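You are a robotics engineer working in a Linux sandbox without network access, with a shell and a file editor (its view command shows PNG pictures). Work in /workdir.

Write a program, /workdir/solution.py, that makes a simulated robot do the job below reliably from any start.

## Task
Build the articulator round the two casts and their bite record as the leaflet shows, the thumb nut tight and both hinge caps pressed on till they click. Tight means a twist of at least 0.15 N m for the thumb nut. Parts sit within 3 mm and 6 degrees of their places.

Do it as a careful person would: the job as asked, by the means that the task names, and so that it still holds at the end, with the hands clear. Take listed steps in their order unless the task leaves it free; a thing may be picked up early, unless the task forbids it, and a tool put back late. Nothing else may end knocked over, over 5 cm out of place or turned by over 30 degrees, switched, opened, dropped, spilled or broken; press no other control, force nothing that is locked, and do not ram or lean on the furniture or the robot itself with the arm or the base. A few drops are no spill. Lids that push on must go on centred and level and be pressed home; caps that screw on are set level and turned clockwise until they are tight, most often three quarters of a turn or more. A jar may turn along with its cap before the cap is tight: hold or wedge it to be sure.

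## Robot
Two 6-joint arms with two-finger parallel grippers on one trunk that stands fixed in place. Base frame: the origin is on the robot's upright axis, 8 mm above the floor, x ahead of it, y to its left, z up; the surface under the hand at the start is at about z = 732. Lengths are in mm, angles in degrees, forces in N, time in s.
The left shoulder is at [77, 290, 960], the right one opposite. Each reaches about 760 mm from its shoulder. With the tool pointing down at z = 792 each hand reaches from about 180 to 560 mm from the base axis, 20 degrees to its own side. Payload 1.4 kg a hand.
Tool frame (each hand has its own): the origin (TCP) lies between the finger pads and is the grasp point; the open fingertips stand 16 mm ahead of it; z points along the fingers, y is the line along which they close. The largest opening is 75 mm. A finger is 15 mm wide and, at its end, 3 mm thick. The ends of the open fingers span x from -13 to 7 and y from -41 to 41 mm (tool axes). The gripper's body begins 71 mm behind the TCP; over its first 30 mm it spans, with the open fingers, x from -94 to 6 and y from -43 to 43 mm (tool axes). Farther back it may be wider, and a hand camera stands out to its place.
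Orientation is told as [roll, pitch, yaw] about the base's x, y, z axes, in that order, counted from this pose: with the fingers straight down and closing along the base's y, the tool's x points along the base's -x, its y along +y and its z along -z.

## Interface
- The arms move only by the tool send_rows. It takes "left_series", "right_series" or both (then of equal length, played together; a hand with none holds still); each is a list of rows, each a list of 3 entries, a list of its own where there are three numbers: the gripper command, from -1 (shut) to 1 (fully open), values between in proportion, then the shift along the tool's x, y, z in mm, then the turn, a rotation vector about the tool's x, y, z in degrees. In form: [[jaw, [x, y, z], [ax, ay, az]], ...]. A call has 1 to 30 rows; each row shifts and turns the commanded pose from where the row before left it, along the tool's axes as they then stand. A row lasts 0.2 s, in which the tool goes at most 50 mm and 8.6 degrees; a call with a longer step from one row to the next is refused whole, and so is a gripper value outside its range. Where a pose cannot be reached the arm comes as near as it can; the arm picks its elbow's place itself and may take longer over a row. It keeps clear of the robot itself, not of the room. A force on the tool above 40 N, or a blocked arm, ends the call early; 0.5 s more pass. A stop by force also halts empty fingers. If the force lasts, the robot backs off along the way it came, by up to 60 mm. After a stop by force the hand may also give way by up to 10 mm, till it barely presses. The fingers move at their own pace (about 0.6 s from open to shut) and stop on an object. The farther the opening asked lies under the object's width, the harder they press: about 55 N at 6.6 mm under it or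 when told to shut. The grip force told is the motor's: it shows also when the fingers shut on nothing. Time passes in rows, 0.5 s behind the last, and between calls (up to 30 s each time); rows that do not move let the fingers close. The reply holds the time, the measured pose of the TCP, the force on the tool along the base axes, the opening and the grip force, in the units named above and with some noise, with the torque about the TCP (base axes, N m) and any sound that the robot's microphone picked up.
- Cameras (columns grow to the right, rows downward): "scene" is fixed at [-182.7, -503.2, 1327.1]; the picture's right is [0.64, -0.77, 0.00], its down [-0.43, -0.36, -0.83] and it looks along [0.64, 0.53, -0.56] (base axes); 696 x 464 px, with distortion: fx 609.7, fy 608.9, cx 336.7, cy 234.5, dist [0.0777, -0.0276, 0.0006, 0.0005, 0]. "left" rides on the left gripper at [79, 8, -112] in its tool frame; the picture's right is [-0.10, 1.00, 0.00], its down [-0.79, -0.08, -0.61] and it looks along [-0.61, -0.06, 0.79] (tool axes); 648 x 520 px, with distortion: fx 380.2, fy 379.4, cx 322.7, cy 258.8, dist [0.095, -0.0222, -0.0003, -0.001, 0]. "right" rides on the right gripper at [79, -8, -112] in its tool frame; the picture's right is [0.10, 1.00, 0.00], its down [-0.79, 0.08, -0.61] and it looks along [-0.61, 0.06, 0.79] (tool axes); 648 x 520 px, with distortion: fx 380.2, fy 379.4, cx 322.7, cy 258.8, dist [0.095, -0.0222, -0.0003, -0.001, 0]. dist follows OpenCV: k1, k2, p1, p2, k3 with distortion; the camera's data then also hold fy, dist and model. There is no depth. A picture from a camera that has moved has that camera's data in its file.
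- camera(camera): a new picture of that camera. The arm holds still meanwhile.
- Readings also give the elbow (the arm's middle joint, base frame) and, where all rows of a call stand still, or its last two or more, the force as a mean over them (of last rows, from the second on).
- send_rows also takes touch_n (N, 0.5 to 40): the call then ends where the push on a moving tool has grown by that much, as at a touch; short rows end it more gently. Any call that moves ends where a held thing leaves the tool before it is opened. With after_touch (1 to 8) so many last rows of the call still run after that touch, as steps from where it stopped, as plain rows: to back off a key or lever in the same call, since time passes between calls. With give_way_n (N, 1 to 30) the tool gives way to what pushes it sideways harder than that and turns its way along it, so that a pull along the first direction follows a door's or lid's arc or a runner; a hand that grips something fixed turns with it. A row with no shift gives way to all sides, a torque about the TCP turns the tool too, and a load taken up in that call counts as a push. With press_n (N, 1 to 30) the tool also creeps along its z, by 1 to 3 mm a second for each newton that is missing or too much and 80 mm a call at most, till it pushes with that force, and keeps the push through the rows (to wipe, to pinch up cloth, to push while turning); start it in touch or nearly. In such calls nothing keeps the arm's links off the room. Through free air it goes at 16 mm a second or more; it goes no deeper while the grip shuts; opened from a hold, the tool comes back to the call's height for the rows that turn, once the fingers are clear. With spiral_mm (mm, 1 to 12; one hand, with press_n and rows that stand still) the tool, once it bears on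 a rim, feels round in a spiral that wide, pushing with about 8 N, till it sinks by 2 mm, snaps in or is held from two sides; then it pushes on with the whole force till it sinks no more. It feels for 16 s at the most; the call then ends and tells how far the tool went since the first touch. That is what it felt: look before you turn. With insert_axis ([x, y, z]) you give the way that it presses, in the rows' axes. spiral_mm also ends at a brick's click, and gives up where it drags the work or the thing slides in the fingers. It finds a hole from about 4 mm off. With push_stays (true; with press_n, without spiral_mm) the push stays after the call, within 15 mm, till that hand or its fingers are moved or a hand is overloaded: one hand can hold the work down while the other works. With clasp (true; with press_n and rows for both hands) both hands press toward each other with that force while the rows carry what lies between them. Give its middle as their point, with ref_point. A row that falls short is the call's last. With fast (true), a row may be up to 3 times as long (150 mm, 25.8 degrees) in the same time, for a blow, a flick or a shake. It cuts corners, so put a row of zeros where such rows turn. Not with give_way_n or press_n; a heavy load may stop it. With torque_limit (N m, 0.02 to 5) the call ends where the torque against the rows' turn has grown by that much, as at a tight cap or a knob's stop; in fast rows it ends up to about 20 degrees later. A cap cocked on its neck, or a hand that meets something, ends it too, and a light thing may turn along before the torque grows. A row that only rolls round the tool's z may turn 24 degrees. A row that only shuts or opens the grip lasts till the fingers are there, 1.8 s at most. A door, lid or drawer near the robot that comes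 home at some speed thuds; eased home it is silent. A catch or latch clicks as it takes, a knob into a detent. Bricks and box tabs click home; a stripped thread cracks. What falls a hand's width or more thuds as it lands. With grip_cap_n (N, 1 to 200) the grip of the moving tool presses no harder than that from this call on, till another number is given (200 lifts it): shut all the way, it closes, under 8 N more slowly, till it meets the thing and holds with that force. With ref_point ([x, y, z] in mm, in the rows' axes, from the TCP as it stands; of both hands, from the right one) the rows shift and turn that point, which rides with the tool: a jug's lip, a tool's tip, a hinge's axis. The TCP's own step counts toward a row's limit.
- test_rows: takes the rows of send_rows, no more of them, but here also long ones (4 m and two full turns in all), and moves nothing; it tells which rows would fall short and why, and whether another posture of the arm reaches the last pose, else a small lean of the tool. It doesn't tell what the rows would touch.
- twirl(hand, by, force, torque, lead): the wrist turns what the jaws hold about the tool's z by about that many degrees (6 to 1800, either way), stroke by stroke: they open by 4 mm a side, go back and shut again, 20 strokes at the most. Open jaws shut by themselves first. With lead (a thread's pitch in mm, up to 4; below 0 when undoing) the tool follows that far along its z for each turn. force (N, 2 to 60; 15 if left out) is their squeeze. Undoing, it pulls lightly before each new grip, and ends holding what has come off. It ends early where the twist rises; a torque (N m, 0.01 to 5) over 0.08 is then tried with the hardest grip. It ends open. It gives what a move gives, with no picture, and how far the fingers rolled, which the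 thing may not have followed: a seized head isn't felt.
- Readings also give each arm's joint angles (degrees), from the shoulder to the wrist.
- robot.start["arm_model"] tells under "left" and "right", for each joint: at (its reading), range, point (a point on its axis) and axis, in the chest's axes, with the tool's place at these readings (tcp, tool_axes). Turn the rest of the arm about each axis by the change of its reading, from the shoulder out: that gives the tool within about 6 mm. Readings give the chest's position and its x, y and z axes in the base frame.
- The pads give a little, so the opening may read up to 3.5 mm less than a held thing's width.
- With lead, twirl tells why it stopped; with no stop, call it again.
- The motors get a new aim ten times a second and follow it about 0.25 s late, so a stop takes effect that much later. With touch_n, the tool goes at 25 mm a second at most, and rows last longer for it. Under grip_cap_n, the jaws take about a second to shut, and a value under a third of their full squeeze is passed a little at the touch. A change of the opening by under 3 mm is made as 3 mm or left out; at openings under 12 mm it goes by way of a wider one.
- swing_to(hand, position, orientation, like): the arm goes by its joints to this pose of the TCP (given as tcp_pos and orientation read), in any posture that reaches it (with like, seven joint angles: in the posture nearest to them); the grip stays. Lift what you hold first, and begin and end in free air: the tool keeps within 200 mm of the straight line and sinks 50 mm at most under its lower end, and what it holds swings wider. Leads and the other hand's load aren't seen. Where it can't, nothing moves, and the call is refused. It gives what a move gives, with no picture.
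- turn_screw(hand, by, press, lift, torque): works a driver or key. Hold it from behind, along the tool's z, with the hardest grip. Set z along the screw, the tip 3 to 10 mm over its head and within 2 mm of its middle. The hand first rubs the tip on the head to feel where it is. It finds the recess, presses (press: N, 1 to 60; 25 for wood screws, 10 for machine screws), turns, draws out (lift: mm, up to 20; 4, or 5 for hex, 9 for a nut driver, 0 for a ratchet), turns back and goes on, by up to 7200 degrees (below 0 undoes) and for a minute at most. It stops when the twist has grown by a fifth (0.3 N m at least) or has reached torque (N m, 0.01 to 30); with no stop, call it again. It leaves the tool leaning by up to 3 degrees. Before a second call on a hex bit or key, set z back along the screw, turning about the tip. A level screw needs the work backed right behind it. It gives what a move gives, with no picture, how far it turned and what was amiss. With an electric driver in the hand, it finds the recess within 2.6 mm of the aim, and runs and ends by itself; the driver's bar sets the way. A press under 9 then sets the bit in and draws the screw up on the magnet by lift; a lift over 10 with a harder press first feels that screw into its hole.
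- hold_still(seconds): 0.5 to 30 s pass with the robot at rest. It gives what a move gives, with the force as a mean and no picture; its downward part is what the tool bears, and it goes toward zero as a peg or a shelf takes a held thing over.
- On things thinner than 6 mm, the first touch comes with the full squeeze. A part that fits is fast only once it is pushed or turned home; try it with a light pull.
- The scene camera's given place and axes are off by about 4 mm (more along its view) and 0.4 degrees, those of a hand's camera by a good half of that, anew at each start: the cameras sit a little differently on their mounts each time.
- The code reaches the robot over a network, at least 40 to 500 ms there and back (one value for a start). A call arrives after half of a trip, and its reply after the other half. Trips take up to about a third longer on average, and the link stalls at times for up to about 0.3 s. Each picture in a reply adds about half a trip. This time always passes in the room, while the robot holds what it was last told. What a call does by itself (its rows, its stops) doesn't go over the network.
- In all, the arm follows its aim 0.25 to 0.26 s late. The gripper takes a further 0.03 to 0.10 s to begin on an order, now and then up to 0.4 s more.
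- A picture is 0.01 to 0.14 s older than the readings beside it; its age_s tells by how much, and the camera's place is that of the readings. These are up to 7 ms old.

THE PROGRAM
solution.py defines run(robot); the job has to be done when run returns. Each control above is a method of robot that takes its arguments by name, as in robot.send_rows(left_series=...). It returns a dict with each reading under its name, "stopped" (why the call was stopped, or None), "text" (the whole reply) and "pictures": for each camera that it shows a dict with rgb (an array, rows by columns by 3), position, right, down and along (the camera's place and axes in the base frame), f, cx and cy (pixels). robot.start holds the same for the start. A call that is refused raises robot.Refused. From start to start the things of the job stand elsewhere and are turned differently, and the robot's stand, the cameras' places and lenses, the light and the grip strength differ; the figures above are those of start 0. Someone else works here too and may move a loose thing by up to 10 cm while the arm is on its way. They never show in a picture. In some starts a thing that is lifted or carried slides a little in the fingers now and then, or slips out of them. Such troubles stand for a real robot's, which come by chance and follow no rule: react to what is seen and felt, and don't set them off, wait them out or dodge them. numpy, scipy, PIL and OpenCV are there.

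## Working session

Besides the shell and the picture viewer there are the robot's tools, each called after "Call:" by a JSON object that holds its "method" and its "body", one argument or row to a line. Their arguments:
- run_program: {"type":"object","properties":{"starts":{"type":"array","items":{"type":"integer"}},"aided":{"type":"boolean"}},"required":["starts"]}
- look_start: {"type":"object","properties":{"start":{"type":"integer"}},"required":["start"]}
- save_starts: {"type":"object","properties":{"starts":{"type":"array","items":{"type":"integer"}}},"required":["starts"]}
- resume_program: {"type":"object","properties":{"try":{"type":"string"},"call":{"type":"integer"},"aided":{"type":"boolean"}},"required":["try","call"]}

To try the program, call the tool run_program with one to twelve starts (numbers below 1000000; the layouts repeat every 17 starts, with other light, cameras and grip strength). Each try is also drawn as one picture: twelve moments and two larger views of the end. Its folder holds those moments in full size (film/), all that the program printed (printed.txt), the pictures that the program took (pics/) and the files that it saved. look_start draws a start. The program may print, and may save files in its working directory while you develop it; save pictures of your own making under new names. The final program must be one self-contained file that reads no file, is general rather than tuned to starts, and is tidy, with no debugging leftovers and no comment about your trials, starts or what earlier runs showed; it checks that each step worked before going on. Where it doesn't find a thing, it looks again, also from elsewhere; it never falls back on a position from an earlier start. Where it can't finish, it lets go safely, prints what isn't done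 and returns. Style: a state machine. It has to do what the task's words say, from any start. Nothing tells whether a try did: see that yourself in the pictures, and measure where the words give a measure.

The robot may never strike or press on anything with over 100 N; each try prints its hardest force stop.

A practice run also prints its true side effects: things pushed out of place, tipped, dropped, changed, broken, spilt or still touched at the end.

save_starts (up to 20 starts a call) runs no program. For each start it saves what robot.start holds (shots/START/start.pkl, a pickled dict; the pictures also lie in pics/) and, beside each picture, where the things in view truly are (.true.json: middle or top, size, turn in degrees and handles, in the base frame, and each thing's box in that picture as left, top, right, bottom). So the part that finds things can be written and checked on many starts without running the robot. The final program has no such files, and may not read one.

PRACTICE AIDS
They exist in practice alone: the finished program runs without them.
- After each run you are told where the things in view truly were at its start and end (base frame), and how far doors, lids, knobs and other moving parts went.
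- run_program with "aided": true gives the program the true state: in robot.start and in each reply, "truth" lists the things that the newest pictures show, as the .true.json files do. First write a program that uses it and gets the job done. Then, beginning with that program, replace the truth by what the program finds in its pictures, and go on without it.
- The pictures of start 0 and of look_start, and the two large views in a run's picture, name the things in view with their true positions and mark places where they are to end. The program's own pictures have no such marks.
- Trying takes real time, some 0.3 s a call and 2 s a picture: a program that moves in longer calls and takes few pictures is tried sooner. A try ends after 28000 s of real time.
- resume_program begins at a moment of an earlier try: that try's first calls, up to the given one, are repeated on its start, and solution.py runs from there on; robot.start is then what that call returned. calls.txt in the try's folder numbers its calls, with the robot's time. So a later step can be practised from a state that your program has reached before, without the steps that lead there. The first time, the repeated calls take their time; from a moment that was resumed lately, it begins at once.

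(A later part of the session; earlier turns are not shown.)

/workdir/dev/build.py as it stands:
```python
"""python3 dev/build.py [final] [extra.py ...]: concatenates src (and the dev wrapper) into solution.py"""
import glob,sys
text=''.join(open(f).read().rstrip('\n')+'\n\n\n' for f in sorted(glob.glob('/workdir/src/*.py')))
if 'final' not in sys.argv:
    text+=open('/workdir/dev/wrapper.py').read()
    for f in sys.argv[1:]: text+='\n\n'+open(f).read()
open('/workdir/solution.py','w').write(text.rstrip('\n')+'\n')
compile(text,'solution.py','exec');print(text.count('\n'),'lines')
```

View /tmp/m.png

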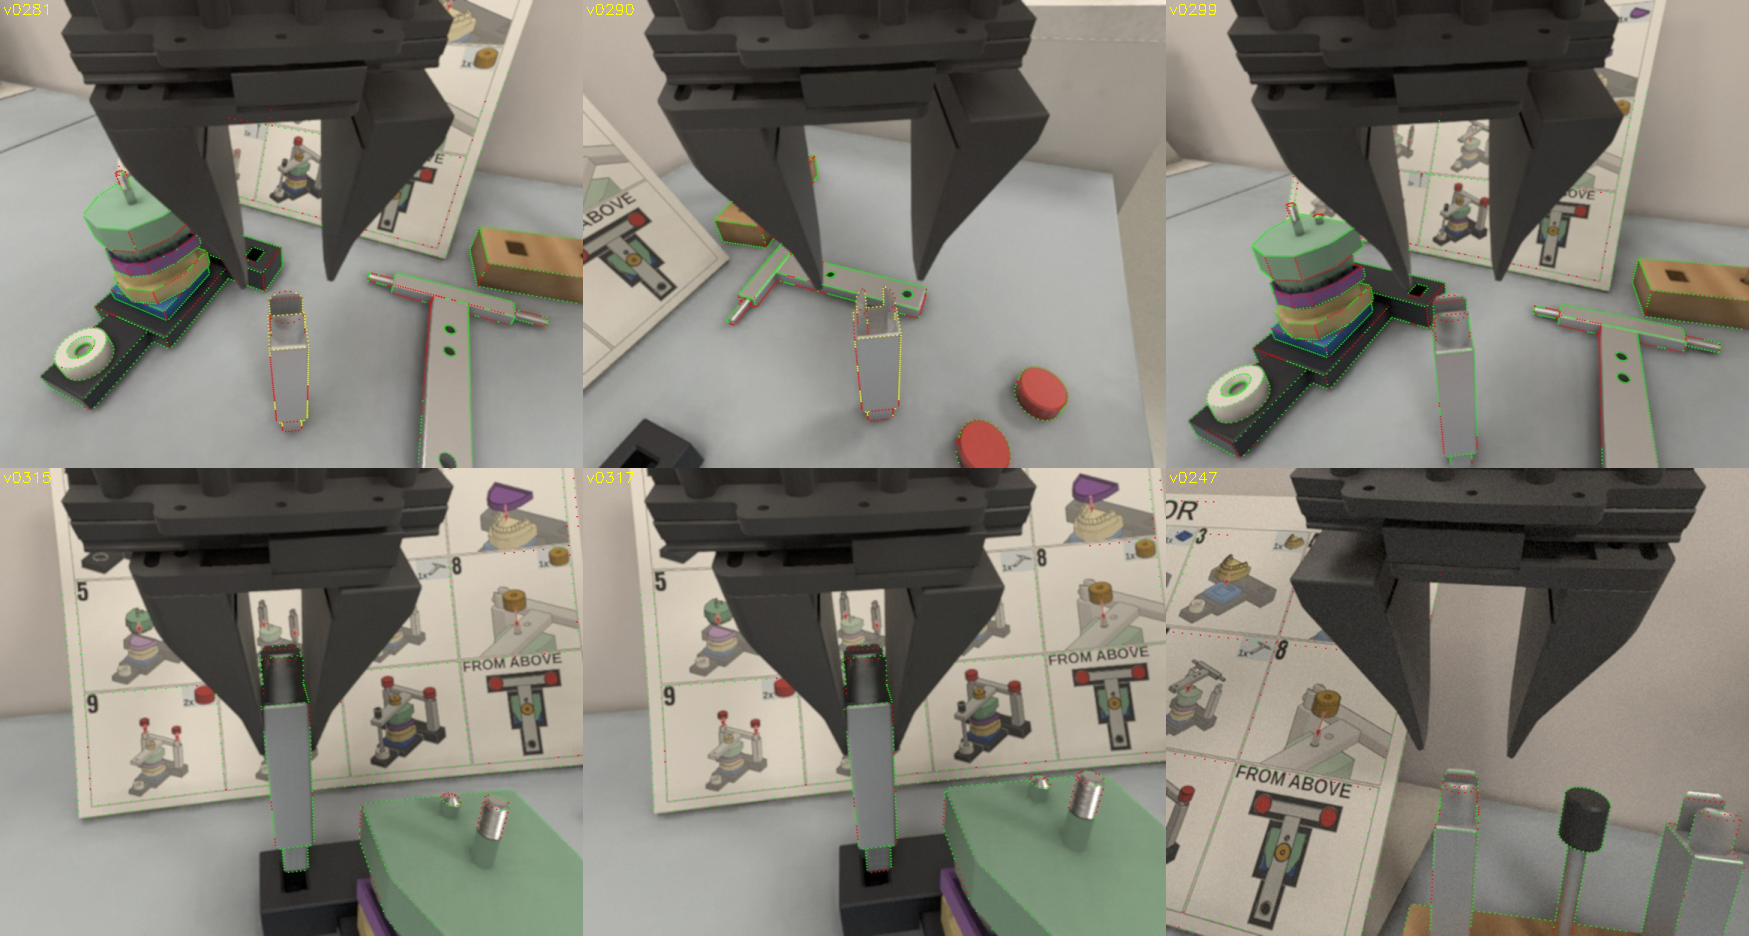

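```bash
cd /workdir && awk '$4=="camera"{n++; if(n>58 && n<100) printf "p%d#%s ",n,$1}' runs/049_start2016/calls.txt; echo; ls runs/049_start2016/pics/*.png | sed 's#.*/##' | awk 'NR>60 && NR<104{printf "%s ",$1}'; ls runs/049_start2016/pics/*.png | wc -l
```

```text
p59#223 p60#225 p61#229 p62#239 p63#241 p64#252 p65#262 p66#273 p67#285 p68#295 p69#297 p70#305 p71#312 p72#326 p73#338 p74#347 p75#349 p76#351 p77#353 p78#356 p79#375 p80#378 p81#383 p82#387 p83#392 p84#396 p85#398 p86#417 p87#420 p88#425 p89#428 p90#433 p91#437 p92#439 p93#442 p94#460 p95#463 p96#468 p97#471 p98#476 p99#478 
252_right.png 258_right.png 260_right.png 264_right.png 267_left.png 271_right.png 282_right.png 284_left.png 296_right.png 306_right.png 318_right.png 331_right.png 341_right.png 344_left.png 352_right.png 359_right.png 374_right.png 387_right.png 396_right.png 398_right.png 400_right.png 403_left.png 406_right.png 426_right.png 429_right.png 434_left.png 438_left.png 444_left.png 448_left.png 450_left.png 470_left.png 473_left.png 478_right.png 481_right.png 487_right.png 491_right.png 493_left.png 496_right.png 515_right.png 518_right.png 523_left.png 527_left.png 532_left.png 185
```

```bash
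cd /workdir && python3 - <<'EOF'
import cv2,numpy as np
ims=[]
for n in '264_right 267_left 282_right 284_left 331_right 344_left 387_right 403_left 426_right'.split():
    im=cv2.imread(f'/workdir/runs/049_start2016/pics/{n}.png')[::-1,::-1].copy()
    cv2.putText(im,n,(5,25),0,0.8,(0,255,255),2);ims.append(cv2.resize(im,None,fx=.85,fy=.85))
cv2.imwrite('/tmp/m.png',np.vstack([np.hstack(ims[i:i+3]) for i in (0,3,6)]))
EOF
```

```text
(no output)
```

View /tmp/m.png

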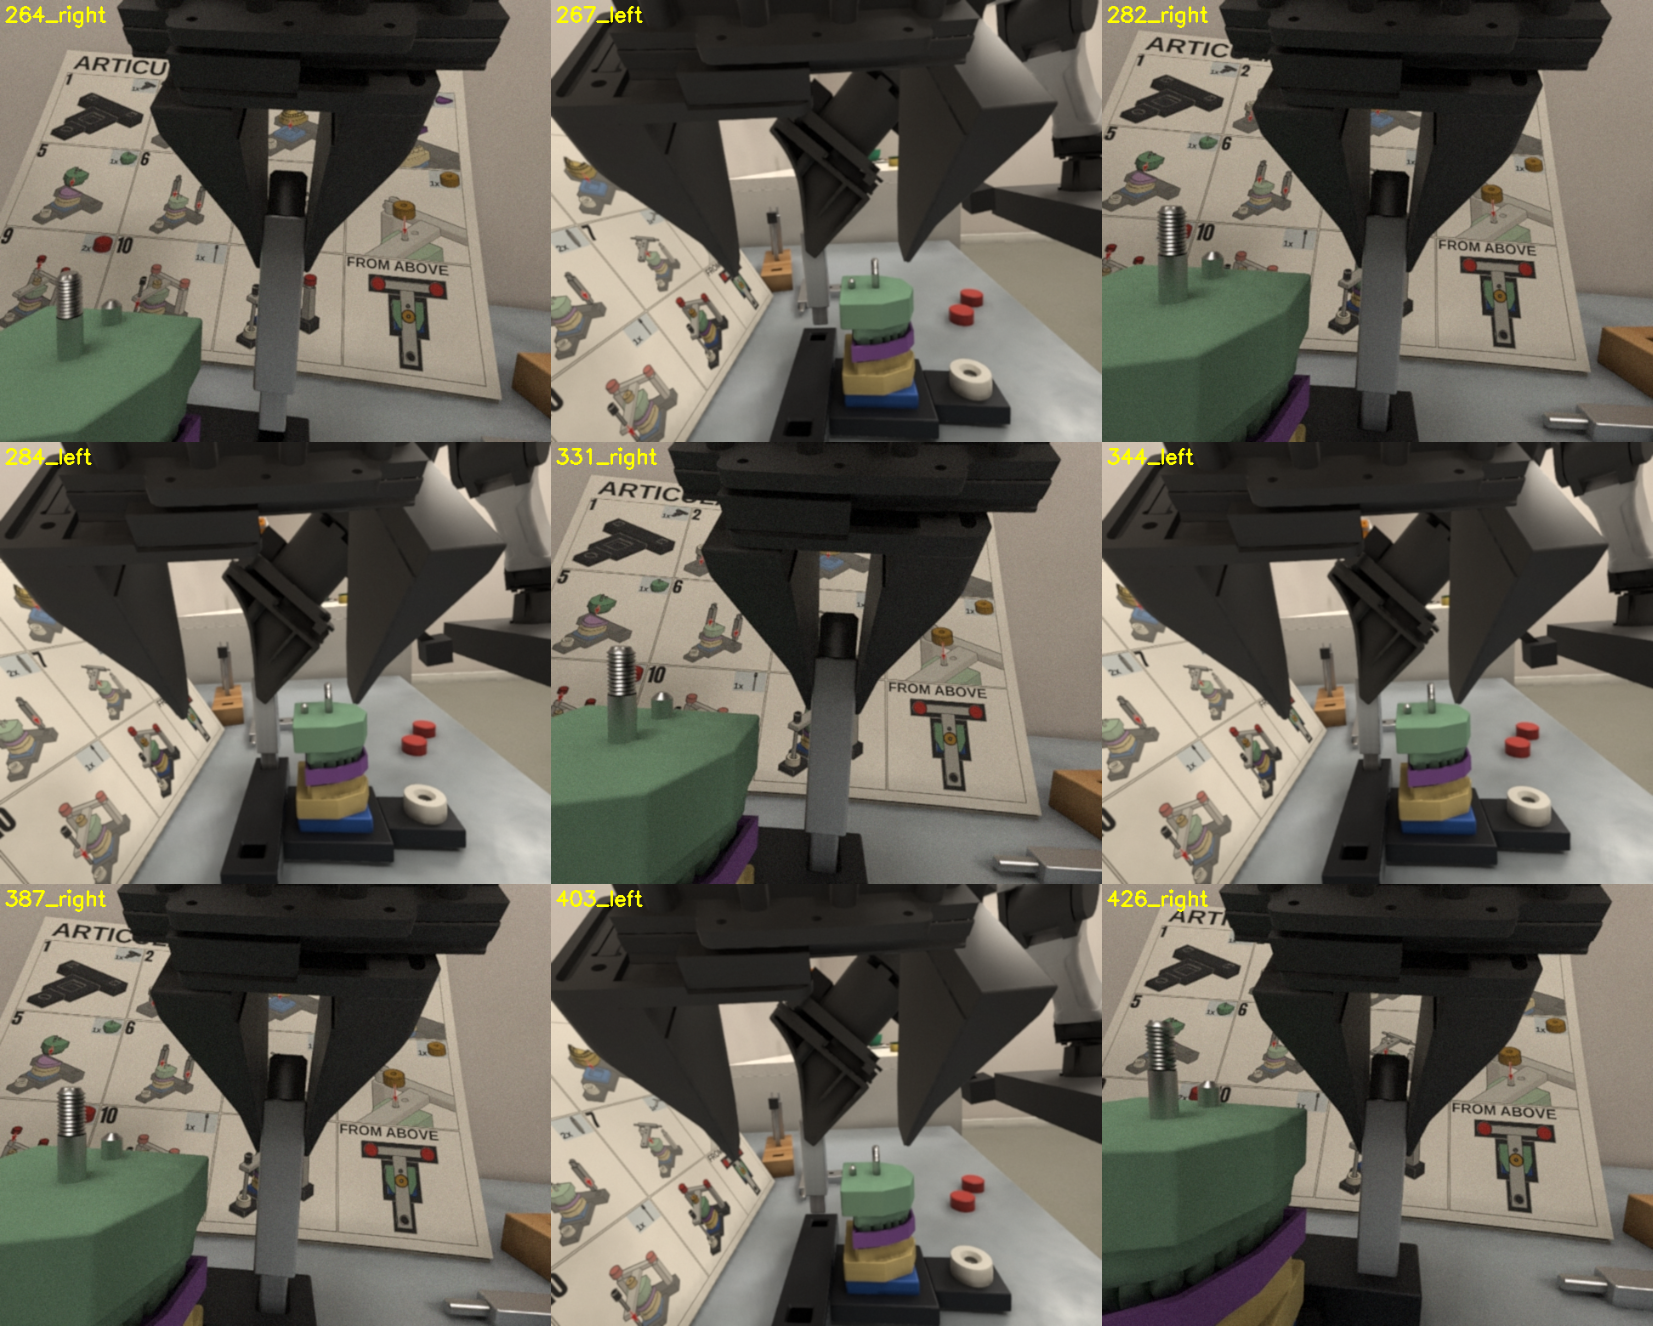

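```bash
cd /workdir && python3 dev/build.py final && cp -r src bak/src_l && cp solution.py bak/solution_final_l.py && diff bak/solution_final_k.py solution.py; awk 'length>130' solution.py | wc -l; grep -nE "open\(|pickle|truth|imwrite|imread|sleep" solution.py; sed -n 1,32p solution.py
```

```text
2692 lines
1154,1155c1154,1155
<         """A round thing's turn about its own axis neither shows nor matters."""
<         keep = np.array([1, 1, 1, 1, 1, self.kind.period != ROUND])
---
>         """A round thing's turn about its own axis neither shows nor matters, and a post cannot turn in its socket."""
>         keep = np.array([1, 1, 1, 1, 1, self.kind.period != ROUND and not (self.kind is POST and self.set_on)])
0
1595:    def in_the_open(self, positions):
1620:        lines = lines[(lengths > 30) & (lengths < 2 * self.shape.radius) & self.in_the_open(lines.mean(1))]
1656:        possible = self.borne(node.placed, 5.5) and self.in_the_open(apply(node.placed, self.shape.middle))
"""Builds the articulator in the leaflet's order, with the thumb nut tight and both hinge caps clicked on.

The edges of each part's shape are fitted to the pictures of the hands' cameras. One filter joins these fits into
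the poses of all things and the errors of both arms, and a planner picks the hand, the grasp and the way from them.
The state machine is the class Job at the end of the file:

    prepare > survey > choose > ... > inspect > finish
    each part:  choose > look_ahead > plan > approach > grip > lift > carry > bring > insert > true_up > release > verify
    thumb nut:  choose > reach_nut > grip_nut > straighten_cast > tighten > open_nut > grip_nut ... > centre_arm
    hinge caps: choose > press > check_cap
    no grasp:   plan > make_room > draw
    setbacks:   recover > carry or turn_back while the part is held, else look_again > choose > search
"""

import collections
import contextlib
import functools
import itertools
import re
from dataclasses import dataclass, replace

import cv2
import numpy as np
from scipy.spatial import ConvexHull
from scipy.spatial.distance import cdist
from scipy.spatial.transform import Rotation

# ---------------------------------------------------------------------------
# Poses are 4 x 4 matrices in mm; angles are in degrees, twists in mm and rad
# ---------------------------------------------------------------------------

UP = np.array([0.0, 0.0, 1.0])
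```

Call:
{"method": "run_program", "body": {
  "starts": [4000,4001,4002,4003,4004,4005,4006,4007,4008,4009]
}}

```text
start 4000: the program ran to its end; ended at 496 s after 297 calls; force stops 0; side effects: none; picture: runs/052_start4000/film.png
truly, at the start (base frame, mm): incisal table middle [371.0, 287.0, 758.0], turned -155.0 degrees; mounting plate middle [323.0, 181.0, 757.0], turned 80.0 degrees; yellow lower cast middle [502.0, 357.0, 767.0], turned -138.0 degrees; bite record middle [498.0, 249.0, 752.0], turned 172.0 degrees; green upper cast middle [416.0, 199.0, 777.0], turned 171.0 degrees; fork post middle [562.0, -170.0, 814.0], turned -83.0 degrees; fork post middle [574.0, -269.0, 814.0], turned -83.0 degrees; articulator arm middle [419.0, -157.0, 753.0], turned 135.0 degrees; incisal pin middle [569.0, -221.0, 809.0], turned -83.0 degrees; hinge cap middle [375.0, -316.0, 754.0], turned 83.0 degrees; hinge cap middle [458.0, -339.0, 754.0], turned -165.0 degrees; thumb nut middle [519.0, 156.0, 754.0], turned -19.0 degrees; model molar middle [348.0, 627.0, 776.0], turned -88.0 degrees; model tongue middle [429.0, 539.0, 768.0], turned -88.0 degrees; model incisor middle [400.0, 629.0, 779.0], turned -88.0 degrees; model canine middle [452.0, 631.0, 780.0], turned -88.0 degrees
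truly, at the end (base frame, mm): incisal table middle [395.0, 42.0, 768.0], turned 158.0 degrees; mounting plate middle [466.0, 44.0, 767.0], turned 92.0 degrees; yellow lower cast middle [466.0, 45.0, 790.0], turned -88.0 degrees; bite record middle [464.0, 44.0, 811.0], turned -88.0 degrees; green upper cast middle [466.0, 44.0, 843.0], turned -88.0 degrees; fork post middle [573.0, 103.0, 793.0], turned -80.0 degrees; fork post middle [574.0, -269.0, 814.0], turned -82.0 degrees; articulator arm middle [419.0, -157.0, 753.0], turned 135.0 degrees; incisal pin middle [569.0, -221.0, 809.0], turned -82.0 degrees; hinge cap middle [375.0, -316.0, 754.0], turned 83.0 degrees; hinge cap middle [458.0, -339.0, 754.0], turned -165.0 degrees; thumb nut middle [519.0, 156.0, 754.0], turned -19.0 degrees; model tongue middle [429.0, 539.0, 768.0], turned -88.0 degrees; disinfectant spray bottle middle [604.0, -601.0, 1029.0], turned -88.0 degrees; tooth stand middle [425.0, 658.0, 762.0], turned -88.0 degrees; model premolar middle [398.0, 685.0, 777.0], turned -88.0 degrees
not done: the left post is not fitted
not done: the right post is not fitted
not done: the arm is not fitted
not done: the thumb nut is not fitted
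not done: the left cap is not fitted
not done: the right cap is not fitted
not done: the incisal pin is not fitted

start 4001: the program ran to its end; ended at 1677 s after 877 calls; force stops 0; side effects: none; picture: runs/052_start4001/film.png
truly, at the start (base frame, mm): incisal table middle [397.0, 318.0, 745.0], turned 95.0 degrees; mounting plate middle [310.0, 147.0, 744.0], turned -172.0 degrees; yellow lower cast middle [481.0, 201.0, 754.0], turned 135.0 degrees; bite record middle [291.0, 63.0, 740.0], turned 100.0 degrees; green upper cast middle [582.0, 293.0, 764.0], turned -25.0 degrees; fork post middle [538.0, -212.0, 801.0], turned -91.0 degrees; fork post middle [536.0, -312.0, 801.0], turned -91.0 degrees; articulator arm middle [401.0, -176.0, 740.0], turned -109.0 degrees; incisal pin middle [538.0, -264.0, 796.0], turned -91.0 degrees; hinge cap middle [683.0, -315.0, 742.0], turned 109.0 degrees; hinge cap middle [662.0, -397.0, 742.0], turned -138.0 degrees; thumb nut middle [309.0, -40.0, 741.0], turned 18.0 degrees; disinfectant spray bottle middle [547.0, -648.0, 1017.0], turned -90.0 degrees; articulator frame middle [430.0, 2.0, 748.0], turned -90.0 degrees; disinfectant spray bottle trigger middle [548.0, -618.0, 1084.0], turned to -0.0 degrees (shut 0.0, open 20.0); articulator leaflet middle [681.0, 1.0, 867.0], turned -90.0 degrees
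truly, at the end (base frame, mm): incisal table middle [368.0, 2.0, 755.0], turned 49.0 degrees; mounting plate middle [439.0, 3.0, 754.0], turned -91.0 degrees; yellow lower cast middle [439.0, 2.0, 777.0], turned -92.0 degrees; bite record middle [435.0, 2.0, 798.0], turned -93.0 degrees; green upper cast middle [438.0, 1.0, 830.0], turned -91.0 degrees; fork post middle [496.0, 57.0, 799.0], turned -90.0 degrees; fork post middle [495.0, -53.0, 799.0], turned -90.0 degrees; articulator arm middle [429.0, 3.0, 842.0], turned -91.0 degrees; incisal pin middle [368.0, 3.0, 816.0], turned -12.0 degrees; hinge cap middle [496.0, 57.0, 857.0], turned 131.0 degrees; hinge cap middle [495.0, -53.0, 857.0], turned -96.0 degrees; thumb nut middle [438.0, 1.0, 855.0], turned 62.0 degrees; disinfectant spray bottle trigger middle [548.0, -618.0, 1084.0], turned to -0.0 degrees (shut 0.0, open 20.0); disinfectant spray bottle middle [547.0, -648.0, 1017.0], turned -90.0 degrees; tooth stand middle [426.0, 618.0, 749.0], turned -90.0 degrees; post stand middle [535.0, -262.0, 749.0], turned -92.0 degrees
truly, parts that move: disinfectant spray bottle trigger turns from 0 (shut) to 20 (open) degrees: -0 at the start, -0 to -0 on the way, -0 at the end
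approach, arm: it is no longer there
the thumb nut stands against a twist of 0.47 N m
the left cap has clicked
the right cap has clicked

start 4002: the program ran to its end; ended at 2016 s after 1001 calls; force stops 0; side effects: none; picture: runs/052_start4002/film.png
truly, at the start (base frame, mm): incisal table middle [379.0, 191.0, 743.0], turned 39.0 degrees; mounting plate middle [544.0, 230.0, 742.0], turned -95.0 degrees; yellow lower cast middle [305.0, 43.0, 752.0], turned -20.0 degrees; bite record middle [394.0, 385.0, 738.0], turned -10.0 degrees; green upper cast middle [614.0, 363.0, 763.0], turned 77.0 degrees; fork post middle [573.0, -145.0, 799.0], turned -95.0 degrees; fork post middle [565.0, -245.0, 799.0], turned -95.0 degrees; articulator arm middle [436.0, -128.0, 739.0], turned -86.0 degrees; incisal pin middle [569.0, -197.0, 795.0], turned -95.0 degrees; hinge cap middle [456.0, -237.0, 740.0], turned 74.0 degrees; hinge cap middle [696.0, -256.0, 740.0], turned -37.0 degrees; thumb nut middle [339.0, 246.0, 739.0], turned -135.0 degrees; articulator frame middle [450.0, 63.0, 746.0], turned -86.0 degrees; disinfectant spray bottle trigger middle [611.0, -547.0, 1083.0], turned to -0.0 degrees (shut 0.0, open 20.0); disinfectant spray bottle middle [613.0, -578.0, 1015.0], turned -86.0 degrees; articulator leaflet middle [700.0, 79.0, 865.0], turned -86.0 degrees
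truly, at the end (base frame, mm): incisal table middle [388.0, 60.0, 753.0], turned 29.0 degrees; mounting plate middle [459.0, 64.0, 752.0], turned -87.0 degrees; yellow lower cast middle [458.0, 64.0, 775.0], turned -89.0 degrees; bite record middle [456.0, 64.0, 796.0], turned -89.0 degrees; green upper cast middle [458.0, 64.0, 828.0], turned -87.0 degrees; fork post middle [513.0, 122.0, 797.0], turned -86.0 degrees; fork post middle [519.0, 13.0, 797.0], turned -86.0 degrees; articulator arm middle [449.0, 64.0, 840.0], turned -87.0 degrees; incisal pin middle [389.0, 60.0, 815.0], turned -43.0 degrees; hinge cap middle [519.0, 13.0, 855.0], turned 89.0 degrees; hinge cap middle [513.0, 122.0, 855.0], turned 128.0 degrees; thumb nut middle [459.0, 64.0, 853.0], turned -157.0 degrees; model tongue middle [411.0, 557.0, 754.0], turned -86.0 degrees; disinfectant spray bottle trigger middle [611.0, -547.0, 1083.0], turned to -0.0 degrees (shut 0.0, open 20.0); disinfectant spray bottle middle [613.0, -578.0, 1015.0], turned -86.0 degrees; model premolar middle [483.0, 654.0, 763.0], turned -86.0 degrees
truly, parts that move: disinfectant spray bottle trigger turns from 0 (shut) to 20 (open) degrees: -0 at the start, -0 to -0 on the way, -0 at the end
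the thumb nut stands against a twist of 0.45 N m
verify, left cap: it does not sit right
insert, left cap: the arm does not reach there
bring, left cap: stopped: stopped in row 11 (left hand): the held thing left the tool; the commanded pose is now the measured one
the left cap has clicked
the right cap has clicked

start 4003: the program ran to its end; ended at 1722 s after 911 calls; force stops 0; side effects: none; picture: runs/052_start4003/film.png
truly, at the start (base frame, mm): incisal table middle [398.0, 266.0, 751.0], turned 53.0 degrees; mounting plate middle [397.0, 349.0, 750.0], turned 108.0 degrees; yellow lower cast middle [338.0, 187.0, 759.0], turned -36.0 degrees; bite record middle [525.0, 318.0, 745.0], turned 69.0 degrees; green upper cast middle [543.0, 157.0, 770.0], turned -101.0 degrees; fork post middle [591.0, -234.0, 807.0], turned -107.0 degrees; fork post middle [562.0, -329.0, 807.0], turned -107.0 degrees; articulator arm middle [375.0, -198.0, 746.0], turned -61.0 degrees; incisal pin middle [577.0, -283.0, 802.0], turned -107.0 degrees; hinge cap middle [517.0, -425.0, 747.0], turned -4.0 degrees; hinge cap middle [503.0, -286.0, 747.0], turned -94.0 degrees; thumb nut middle [525.0, -85.0, 747.0], turned 85.0 degrees; articulator frame middle [471.0, 34.0, 754.0], turned -94.0 degrees; disinfectant spray bottle middle [546.0, -623.0, 1022.0], turned -94.0 degrees; articulator leaflet middle [717.0, 64.0, 872.0], turned -95.0 degrees
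truly, at the end (base frame, mm): incisal table middle [410.0, 38.0, 761.0], turned 28.0 degrees; mounting plate middle [481.0, 34.0, 760.0], turned 85.0 degrees; yellow lower cast middle [480.0, 34.0, 782.0], turned -96.0 degrees; bite record middle [478.0, 34.0, 804.0], turned -93.0 degrees; green upper cast middle [480.0, 33.0, 835.0], turned -92.0 degrees; fork post middle [541.0, 84.0, 805.0], turned -94.0 degrees; fork post middle [534.0, -25.0, 805.0], turned -94.0 degrees; articulator arm middle [471.0, 34.0, 848.0], turned -94.0 degrees; incisal pin middle [410.0, 38.0, 822.0], turned -31.0 degrees; hinge cap middle [534.0, -25.0, 862.0], turned 65.0 degrees; hinge cap middle [541.0, 84.0, 862.0], turned -58.0 degrees; thumb nut middle [481.0, 33.0, 861.0], turned 73.0 degrees; disinfectant spray bottle middle [546.0, -623.0, 1022.0], turned -94.0 degrees; model tongue middle [499.0, 529.0, 761.0], turned -94.0 degrees; post stand middle [573.0, -282.0, 755.0], turned -106.0 degrees; tooth stand middle [508.0, 648.0, 755.0], turned -94.0 degrees
truly, parts that move: disinfectant spray bottle trigger turns from 0 (shut) to 20 (open) degrees: -0 at the start, -0 to -0 on the way, -0 at the end
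the thumb nut stands against a twist of 0.54 N m
the thumb nut stands against a twist of 0.49 N m
the left cap has clicked
the right cap has clicked

start 4004: the program ran to its end; ended at 1750 s after 864 calls; force stops 0; side effects: none; picture: runs/052_start4004/film.png
truly, at the start (base frame, mm): incisal table middle [262.0, -23.0, 745.0], turned -163.0 degrees; mounting plate middle [280.0, 218.0, 744.0], turned -80.0 degrees; yellow lower cast middle [355.0, 312.0, 753.0], turned 24.0 degrees; bite record middle [453.0, 382.0, 739.0], turned 68.0 degrees; green upper cast middle [481.0, 229.0, 764.0], turned -107.0 degrees; fork post middle [510.0, -153.0, 801.0], turned -89.0 degrees; fork post middle [512.0, -253.0, 801.0], turned -89.0 degrees; articulator arm middle [384.0, -87.0, 740.0], turned -89.0 degrees; incisal pin middle [512.0, -205.0, 796.0], turned -89.0 degrees; hinge cap middle [428.0, -190.0, 741.0], turned 178.0 degrees; hinge cap middle [595.0, -211.0, 741.0], turned 22.0 degrees; thumb nut middle [520.0, -78.0, 741.0], turned -18.0 degrees; disinfectant spray bottle middle [522.0, -561.0, 1016.0], turned -91.0 degrees; disinfectant spray bottle trigger middle [523.0, -531.0, 1084.0], turned to -0.0 degrees (shut 0.0, open 20.0); articulator frame middle [410.0, 91.0, 748.0], turned -91.0 degrees; articulator leaflet middle [667.0, 212.0, 866.0], turned -91.0 degrees
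truly, at the end (base frame, mm): incisal table middle [348.0, 91.0, 755.0], turned -144.0 degrees; mounting plate middle [419.0, 91.0, 754.0], turned -92.0 degrees; yellow lower cast middle [418.0, 91.0, 776.0], turned -93.0 degrees; bite record middle [416.0, 90.0, 798.0], turned -92.0 degrees; green upper cast middle [418.0, 90.0, 829.0], turned -91.0 degrees; fork post middle [477.0, 144.0, 799.0], turned -91.0 degrees; fork post middle [475.0, 34.0, 799.0], turned -91.0 degrees; articulator arm middle [409.0, 90.0, 842.0], turned -91.0 degrees; incisal pin middle [348.0, 90.0, 816.0], turned -22.0 degrees; hinge cap middle [477.0, 144.0, 856.0], turned -141.0 degrees; hinge cap middle [475.0, 34.0, 856.0], turned 31.0 degrees; thumb nut middle [418.0, 90.0, 855.0], turned -18.0 degrees; disinfectant spray bottle trigger middle [523.0, -531.0, 1084.0], turned to -0.0 degrees (shut 0.0, open 20.0); disinfectant spray bottle middle [522.0, -561.0, 1016.0], turned -91.0 degrees; model tongue middle [409.0, 586.0, 755.0], turned -91.0 degrees; post stand middle [509.0, -203.0, 749.0], turned -88.0 degrees
truly, parts that move: disinfectant spray bottle trigger turns from 0 (shut) to 20 (open) degrees: -0 at the start, -0 to -0 on the way, -0 at the end
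the thumb nut stands against a twist of 0.53 N m
the left cap has clicked
the right cap has clicked

start 4005: the program ran to its end; ended at 1561 s after 851 calls; force stops 0; side effects: none; picture: runs/052_start4005/film.png
truly, at the start (base frame, mm): incisal table middle [409.0, 375.0, 758.0], turned 55.0 degrees; mounting plate middle [412.0, 283.0, 757.0], turned -72.0 degrees; yellow lower cast middle [335.0, 398.0, 767.0], turned 14.0 degrees; bite record middle [490.0, 406.0, 752.0], turned -119.0 degrees; green upper cast middle [511.0, 295.0, 777.0], turned -60.0 degrees; fork post middle [619.0, -122.0, 814.0], turned -79.0 degrees; fork post middle [639.0, -220.0, 814.0], turned -79.0 degrees; articulator arm middle [495.0, -87.0, 753.0], turned -85.0 degrees; incisal pin middle [630.0, -172.0, 809.0], turned -79.0 degrees; hinge cap middle [328.0, -54.0, 754.0], turned 97.0 degrees; hinge cap middle [356.0, -5.0, 754.0], turned 156.0 degrees; thumb nut middle [294.0, 259.0, 754.0], turned 48.0 degrees; disinfectant spray bottle middle [581.0, -513.0, 1029.0], turned -89.0 degrees; articulator frame middle [453.0, 136.0, 761.0], turned -89.0 degrees; articulator leaflet middle [704.0, 138.0, 880.0], turned -89.0 degrees
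truly, at the end (base frame, mm): incisal table middle [391.0, 135.0, 768.0], turned 15.0 degrees; mounting plate middle [462.0, 136.0, 767.0], turned -90.0 degrees; yellow lower cast middle [462.0, 136.0, 790.0], turned -92.0 degrees; bite record middle [459.0, 135.0, 811.0], turned -91.0 degrees; green upper cast middle [462.0, 135.0, 843.0], turned -91.0 degrees; fork post middle [519.0, 191.0, 812.0], turned -89.0 degrees; fork post middle [520.0, 81.0, 812.0], turned -90.0 degrees; articulator arm middle [452.0, 136.0, 855.0], turned -90.0 degrees; incisal pin middle [391.0, 135.0, 829.0], turned -30.0 degrees; hinge cap middle [520.0, 81.0, 869.0], turned 119.0 degrees; hinge cap middle [519.0, 191.0, 869.0], turned -177.0 degrees; thumb nut middle [462.0, 135.0, 868.0], turned 91.0 degrees; disinfectant spray bottle middle [581.0, -513.0, 1029.0], turned -89.0 degrees; model tongue middle [441.0, 631.0, 768.0], turned -89.0 degrees; articulator frame middle [453.0, 136.0, 761.0], turned -90.0 degrees; model canine middle [466.0, 723.0, 780.0], turned -89.0 degrees
truly, parts that move: disinfectant spray bottle trigger turns from 0 (shut) to 20 (open) degrees: -0 at the start, -0 to -0 on the way, -0 at the end
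lift, thumb nut: stopped: stopped in row 8 (left hand): the held thing left the tool; the commanded pose is now the measured one
the thumb nut stands against a twist of 0.56 N m
the left cap has clicked
the right cap has clicked

start 4006: the program ran to its end; ended at 1786 s after 878 calls; force stops 0; side effects: none; picture: runs/052_start4006/film.png
truly, at the start (base frame, mm): incisal table middle [305.0, 273.0, 746.0], turned -4.0 degrees; mounting plate middle [374.0, 326.0, 745.0], turned -68.0 degrees; yellow lower cast middle [396.0, 421.0, 755.0], turned -178.0 degrees; bite record middle [452.0, 331.0, 741.0], turned -90.0 degrees; green upper cast middle [479.0, 506.0, 765.0], turned 119.0 degrees; fork post middle [503.0, -68.0, 802.0], turned -91.0 degrees; fork post middle [502.0, -168.0, 802.0], turned -91.0 degrees; articulator arm middle [339.0, -226.0, 741.0], turned -95.0 degrees; incisal pin middle [503.0, -120.0, 797.0], turned -91.0 degrees; hinge cap middle [339.0, -41.0, 743.0], turned -51.0 degrees; hinge cap middle [712.0, -116.0, 743.0], turned 159.0 degrees; thumb nut middle [509.0, 43.0, 742.0], turned -118.0 degrees; disinfectant spray bottle middle [532.0, -478.0, 1018.0], turned -91.0 degrees; disinfectant spray bottle trigger middle [533.0, -447.0, 1085.0], turned to -0.0 degrees (shut 0.0, open 20.0); articulator frame middle [419.0, 173.0, 749.0], turned -91.0 degrees; articulator leaflet middle [662.0, 175.0, 868.0], turned -89.0 degrees
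truly, at the end (base frame, mm): incisal table middle [357.0, 174.0, 756.0], turned -24.0 degrees; mounting plate middle [428.0, 173.0, 755.0], turned -92.0 degrees; yellow lower cast middle [427.0, 173.0, 778.0], turned -92.0 degrees; bite record middle [424.0, 172.0, 799.0], turned -92.0 degrees; green upper cast middle [428.0, 172.0, 831.0], turned -92.0 degrees; fork post middle [486.0, 227.0, 800.0], turned -91.0 degrees; fork post middle [484.0, 118.0, 800.0], turned -91.0 degrees; articulator arm middle [418.0, 173.0, 843.0], turned -91.0 degrees; incisal pin middle [357.0, 174.0, 817.0], turned -49.0 degrees; hinge cap middle [484.0, 118.0, 858.0], turned -15.0 degrees; hinge cap middle [486.0, 227.0, 858.0], turned -169.0 degrees; thumb nut middle [428.0, 172.0, 856.0], turned -25.0 degrees; disinfectant spray bottle trigger middle [533.0, -447.0, 1085.0], turned to -0.0 degrees (shut 0.0, open 20.0); disinfectant spray bottle middle [532.0, -478.0, 1018.0], turned -91.0 degrees; articulator frame middle [419.0, 173.0, 749.0], turned -91.0 degrees; post stand middle [501.0, -118.0, 750.0], turned -91.0 degrees
truly, parts that move: disinfectant spray bottle trigger turns from 0 (shut) to 20 (open) degrees: -0 at the start, -0 to -0 on the way, -0 at the end
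verify, right post: it does not sit right
the thumb nut stands against a twist of 0.55 N m
the left cap has clicked
the right cap has clicked

start 4007: the program ran to its end; ended at 1529 s after 841 calls; force stops 0; side effects: none; picture: runs/052_start4007/film.png
truly, at the start (base frame, mm): incisal table middle [402.0, 303.0, 745.0], turned -173.0 degrees; mounting plate middle [459.0, 401.0, 744.0], turned 118.0 degrees; yellow lower cast middle [504.0, 500.0, 753.0], turned -90.0 degrees; bite record middle [351.0, 474.0, 739.0], turned -178.0 degrees; green upper cast middle [466.0, 275.0, 764.0], turned -2.0 degrees; fork post middle [575.0, -133.0, 801.0], turned -95.0 degrees; fork post middle [566.0, -232.0, 801.0], turned -95.0 degrees; articulator arm middle [422.0, -56.0, 740.0], turned -99.0 degrees; incisal pin middle [571.0, -184.0, 796.0], turned -95.0 degrees; hinge cap middle [359.0, -295.0, 741.0], turned -71.0 degrees; hinge cap middle [291.0, 32.0, 741.0], turned 130.0 degrees; thumb nut middle [294.0, -93.0, 741.0], turned 138.0 degrees; disinfectant spray bottle middle [527.0, -507.0, 1016.0], turned -93.0 degrees; articulator frame middle [443.0, 149.0, 748.0], turned -93.0 degrees; articulator leaflet middle [664.0, 204.0, 866.0], turned -97.0 degrees; post stand middle [571.0, -182.0, 749.0], turned -95.0 degrees
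truly, at the end (base frame, mm): incisal table middle [382.0, 153.0, 755.0], turned -171.0 degrees; mounting plate middle [452.0, 149.0, 754.0], turned 85.0 degrees; yellow lower cast middle [452.0, 149.0, 776.0], turned -96.0 degrees; bite record middle [449.0, 149.0, 798.0], turned -93.0 degrees; green upper cast middle [451.0, 149.0, 829.0], turned -92.0 degrees; fork post middle [512.0, 200.0, 799.0], turned -93.0 degrees; fork post middle [506.0, 91.0, 799.0], turned -94.0 degrees; articulator arm middle [442.0, 150.0, 842.0], turned -94.0 degrees; incisal pin middle [382.0, 154.0, 816.0], turned -61.0 degrees; hinge cap middle [506.0, 91.0, 856.0], turned -33.0 degrees; hinge cap middle [512.0, 200.0, 856.0], turned 170.0 degrees; thumb nut middle [451.0, 149.0, 855.0], turned 150.0 degrees; disinfectant spray bottle middle [527.0, -507.0, 1016.0], turned -93.0 degrees; articulator frame middle [443.0, 149.0, 748.0], turned -93.0 degrees; post stand middle [568.0, -182.0, 749.0], turned -96.0 degrees; articulator leaflet middle [664.0, 204.0, 866.0], turned -97.0 degrees
truly, parts that move: disinfectant spray bottle trigger turns from 0 (shut) to 20 (open) degrees: -0 at the start, -0 to -0 on the way, -0 at the end
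the thumb nut stands against a twist of 0.52 N m
the left cap has clicked
the right cap has clicked

start 4008: the program ran to its end; ended at 1803 s after 842 calls; force stops 0; side effects: none; picture: runs/052_start4008/film.png
truly, at the start (base frame, mm): incisal table middle [339.0, 265.0, 746.0], turned -87.0 degrees; mounting plate middle [442.0, 340.0, 745.0], turned -111.0 degrees; yellow lower cast middle [337.0, 421.0, 755.0], turned -55.0 degrees; bite record middle [569.0, 382.0, 740.0], turned 108.0 degrees; green upper cast middle [561.0, 232.0, 765.0], turned -88.0 degrees; fork post middle [561.0, -168.0, 802.0], turned -81.0 degrees; fork post middle [576.0, -267.0, 802.0], turned -81.0 degrees; articulator arm middle [406.0, -96.0, 741.0], turned -75.0 degrees; incisal pin middle [570.0, -220.0, 797.0], turned -81.0 degrees; hinge cap middle [570.0, -93.0, 742.0], turned 155.0 degrees; hinge cap middle [570.0, 40.0, 742.0], turned 159.0 degrees; thumb nut middle [452.0, 213.0, 742.0], turned 98.0 degrees; disinfectant spray bottle middle [578.0, -553.0, 1017.0], turned -90.0 degrees; disinfectant spray bottle trigger middle [578.0, -522.0, 1085.0], turned to -0.0 degrees (shut 0.0, open 20.0); articulator frame middle [455.0, 97.0, 749.0], turned -90.0 degrees; post stand middle [569.0, -218.0, 750.0], turned -81.0 degrees
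truly, at the end (base frame, mm): incisal table middle [393.0, 97.0, 756.0], turned -116.0 degrees; mounting plate middle [464.0, 97.0, 755.0], turned -91.0 degrees; yellow lower cast middle [464.0, 97.0, 778.0], turned -92.0 degrees; bite record middle [461.0, 97.0, 799.0], turned -91.0 degrees; green upper cast middle [463.0, 97.0, 831.0], turned -91.0 degrees; fork post middle [521.0, 152.0, 800.0], turned -90.0 degrees; fork post middle [521.0, 42.0, 800.0], turned -90.0 degrees; articulator arm middle [454.0, 97.0, 843.0], turned -91.0 degrees; incisal pin middle [393.0, 97.0, 817.0], turned -37.0 degrees; hinge cap middle [521.0, 42.0, 857.0], turned 171.0 degrees; hinge cap middle [521.0, 152.0, 857.0], turned 132.0 degrees; thumb nut middle [464.0, 97.0, 856.0], turned 87.0 degrees; disinfectant spray bottle trigger middle [578.0, -522.0, 1085.0], turned to -0.0 degrees (shut 0.0, open 20.0); disinfectant spray bottle middle [578.0, -553.0, 1017.0], turned -90.0 degrees; model tongue middle [445.0, 592.0, 756.0], turned -90.0 degrees; model molar middle [367.0, 684.0, 764.0], turned -90.0 degrees
truly, parts that move: disinfectant spray bottle trigger turns from 0 (shut) to 20 (open) degrees: -0 at the start, -0 to -0 on the way, -0 at the end
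approach, left cap: it is no longer there
the thumb nut stands against a twist of 0.53 N m
the left cap has clicked
the right cap has clicked

start 4009: the program ran to its end; ended at 1489 s after 812 calls; force stops 0; side effects: none; picture: runs/052_start4009/film.png
truly, at the start (base frame, mm): incisal table middle [567.0, 344.0, 750.0], turned 81.0 degrees; mounting plate middle [508.0, 254.0, 749.0], turned -168.0 degrees; yellow lower cast middle [414.0, 311.0, 759.0], turned -122.0 degrees; bite record middle [388.0, 195.0, 745.0], turned -23.0 degrees; green upper cast middle [487.0, 171.0, 770.0], turned 6.0 degrees; fork post middle [511.0, -242.0, 806.0], turned -92.0 degrees; fork post middle [508.0, -342.0, 806.0], turned -92.0 degrees; articulator arm middle [397.0, -130.0, 745.0], turned -90.0 degrees; incisal pin middle [510.0, -294.0, 802.0], turned -92.0 degrees; hinge cap middle [371.0, -310.0, 747.0], turned 39.0 degrees; hinge cap middle [591.0, -266.0, 747.0], turned -42.0 degrees; thumb nut middle [514.0, -165.0, 746.0], turned -153.0 degrees; articulator frame middle [409.0, 42.0, 753.0], turned -91.0 degrees; disinfectant spray bottle middle [519.0, -611.0, 1022.0], turned -91.0 degrees; disinfectant spray bottle trigger middle [519.0, -580.0, 1090.0], turned to -0.0 degrees (shut 0.0, open 20.0); post stand middle [510.0, -292.0, 754.0], turned -92.0 degrees
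truly, at the end (base frame, mm): incisal table middle [347.0, 42.0, 760.0], turned 36.0 degrees; mounting plate middle [418.0, 41.0, 759.0], turned -92.0 degrees; yellow lower cast middle [418.0, 41.0, 782.0], turned -93.0 degrees; bite record middle [415.0, 41.0, 803.0], turned -92.0 degrees; green upper cast middle [417.0, 41.0, 835.0], turned -91.0 degrees; fork post middle [476.0, 95.0, 804.0], turned -91.0 degrees; fork post middle [474.0, -15.0, 804.0], turned -91.0 degrees; articulator arm middle [408.0, 41.0, 847.0], turned -91.0 degrees; incisal pin middle [346.0, 42.0, 822.0], turned -17.0 degrees; hinge cap middle [474.0, -15.0, 862.0], turned 96.0 degrees; hinge cap middle [476.0, 95.0, 862.0], turned -90.0 degrees; thumb nut middle [417.0, 41.0, 860.0], turned -135.0 degrees; disinfectant spray bottle trigger middle [519.0, -580.0, 1090.0], turned to -0.0 degrees (shut 0.0, open 20.0); disinfectant spray bottle middle [519.0, -611.0, 1022.0], turned -91.0 degrees; model tongue middle [409.0, 537.0, 761.0], turned -91.0 degrees; post stand middle [508.0, -292.0, 754.0], turned -91.0 degrees
truly, parts that move: disinfectant spray bottle trigger turns from 0 (shut) to 20 (open) degrees: -0 at the start, -0 to -0 on the way, -0 at the end
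the thumb nut stands against a twist of 0.58 N m
the left cap has clicked
the right cap has clicked
```

```bash
cd /workdir; tail -100 runs/052_start4000/calls.txt | awk '{printf "%s:%s:%s ",$1,$2,substr($4,1,4)}'; echo; ls runs/052_start4000/pics/*.png | sed 's#.*/##' | tail -75 | tr '\n' ' '
```

```text
198:361.9:send 199:363.6:send 200:365.4:send 201:367.2:send 202:368.9:send 203:370.7:send 204:372.5:send 205:374.3:send 206:376.0:send 207:377.8:send 208:379.6:send 209:380.5:send 210:380.6:came 211:383.0:send 212:383.1:came 213:385.1:send 214:388.5:send 215:388.5:came 216:395.1:send 217:397.5:send 218:399.7:send 219:404.0:send 220:406.4:send 221:406.5:came 222:408.6:send 223:411.6:send 224:411.6:came 225:413.7:send 226:416.2:send 227:419.4:send 228:419.5:came 229:422.2:send 230:426.1:send 231:428.1:send 232:428.2:came 233:429.4:came 234:430.3:came 235:431.2:came 236:432.1:came 237:432.9:came 238:433.7:came 239:434.6:came 240:435.4:came 241:436.3:came 242:437.1:came 243:438.0:came 244:438.8:came 245:439.7:came 246:440.5:came 247:441.4:came 248:442.3:came 249:443.1:came 250:444.0:came 251:444.9:came 252:445.8:came 253:446.7:came 254:447.6:came 255:448.4:came 256:449.2:came 257:450.1:came 258:451.0:came 259:451.9:came 260:452.7:came 261:453.5:came 262:454.3:came 263:455.2:came 264:456.0:came 265:456.9:came 266:457.7:came 267:458.6:came 268:459.4:came 269:460.3:came 270:461.1:came 271:462.0:came 272:462.8:came 273:463.7:came 274:464.6:came 275:465.4:came 276:466.3:came 277:467.1:came 278:467.9:came 279:468.8:came 280:469.6:came 281:470.4:came 282:471.3:came 283:472.2:came 284:473.0:came 285:473.8:came 286:474.7:came 287:475.6:came 288:476.5:came 289:477.3:came 290:478.2:came 291:479.1:came 292:481.6:send 293:482.9:send 294:486.8:send 295:492.6:send 296:494.8:send 297:496.3:send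 
189_left.png 191_left.png 209_left.png 212_left.png 218_left.png 220_left.png 225_left.png 230_left.png 232_left.png 247_left.png 249_left.png 253_left.png 260_right.png 263_right.png 267_right.png 272_right.png 273_right.png 274_right.png 275_right.png 276_right.png 277_right.png 278_right.png 279_right.png 280_right.png 281_right.png 282_right.png 283_right.png 284_right.png 285_right.png 286_right.png 287_right.png 288_right.png 289_right.png 290_right.png 291_right.png 292_right.png 293_right.png 294_right.png 295_right.png 296_right.png 297_right.png 298_right.png 300_right.png 301_right.png 302_right.png 303_right.png 304_right.png 305_right.png 306_right.png 307_right.png 308_right.png 309_right.png 310_right.png 311_right.png 312_right.png 313_right.png 314_right.png 315_right.png 316_right.png 317_right.png 318_right.png 319_right.png 320_right.png 321_right.png 322_right.png 323_right.png 324_right.png 325_right.png 326_right.png 327_right.png 328_right.png 330_right.png 331_right.png 332_right.png 333_right.png 
```

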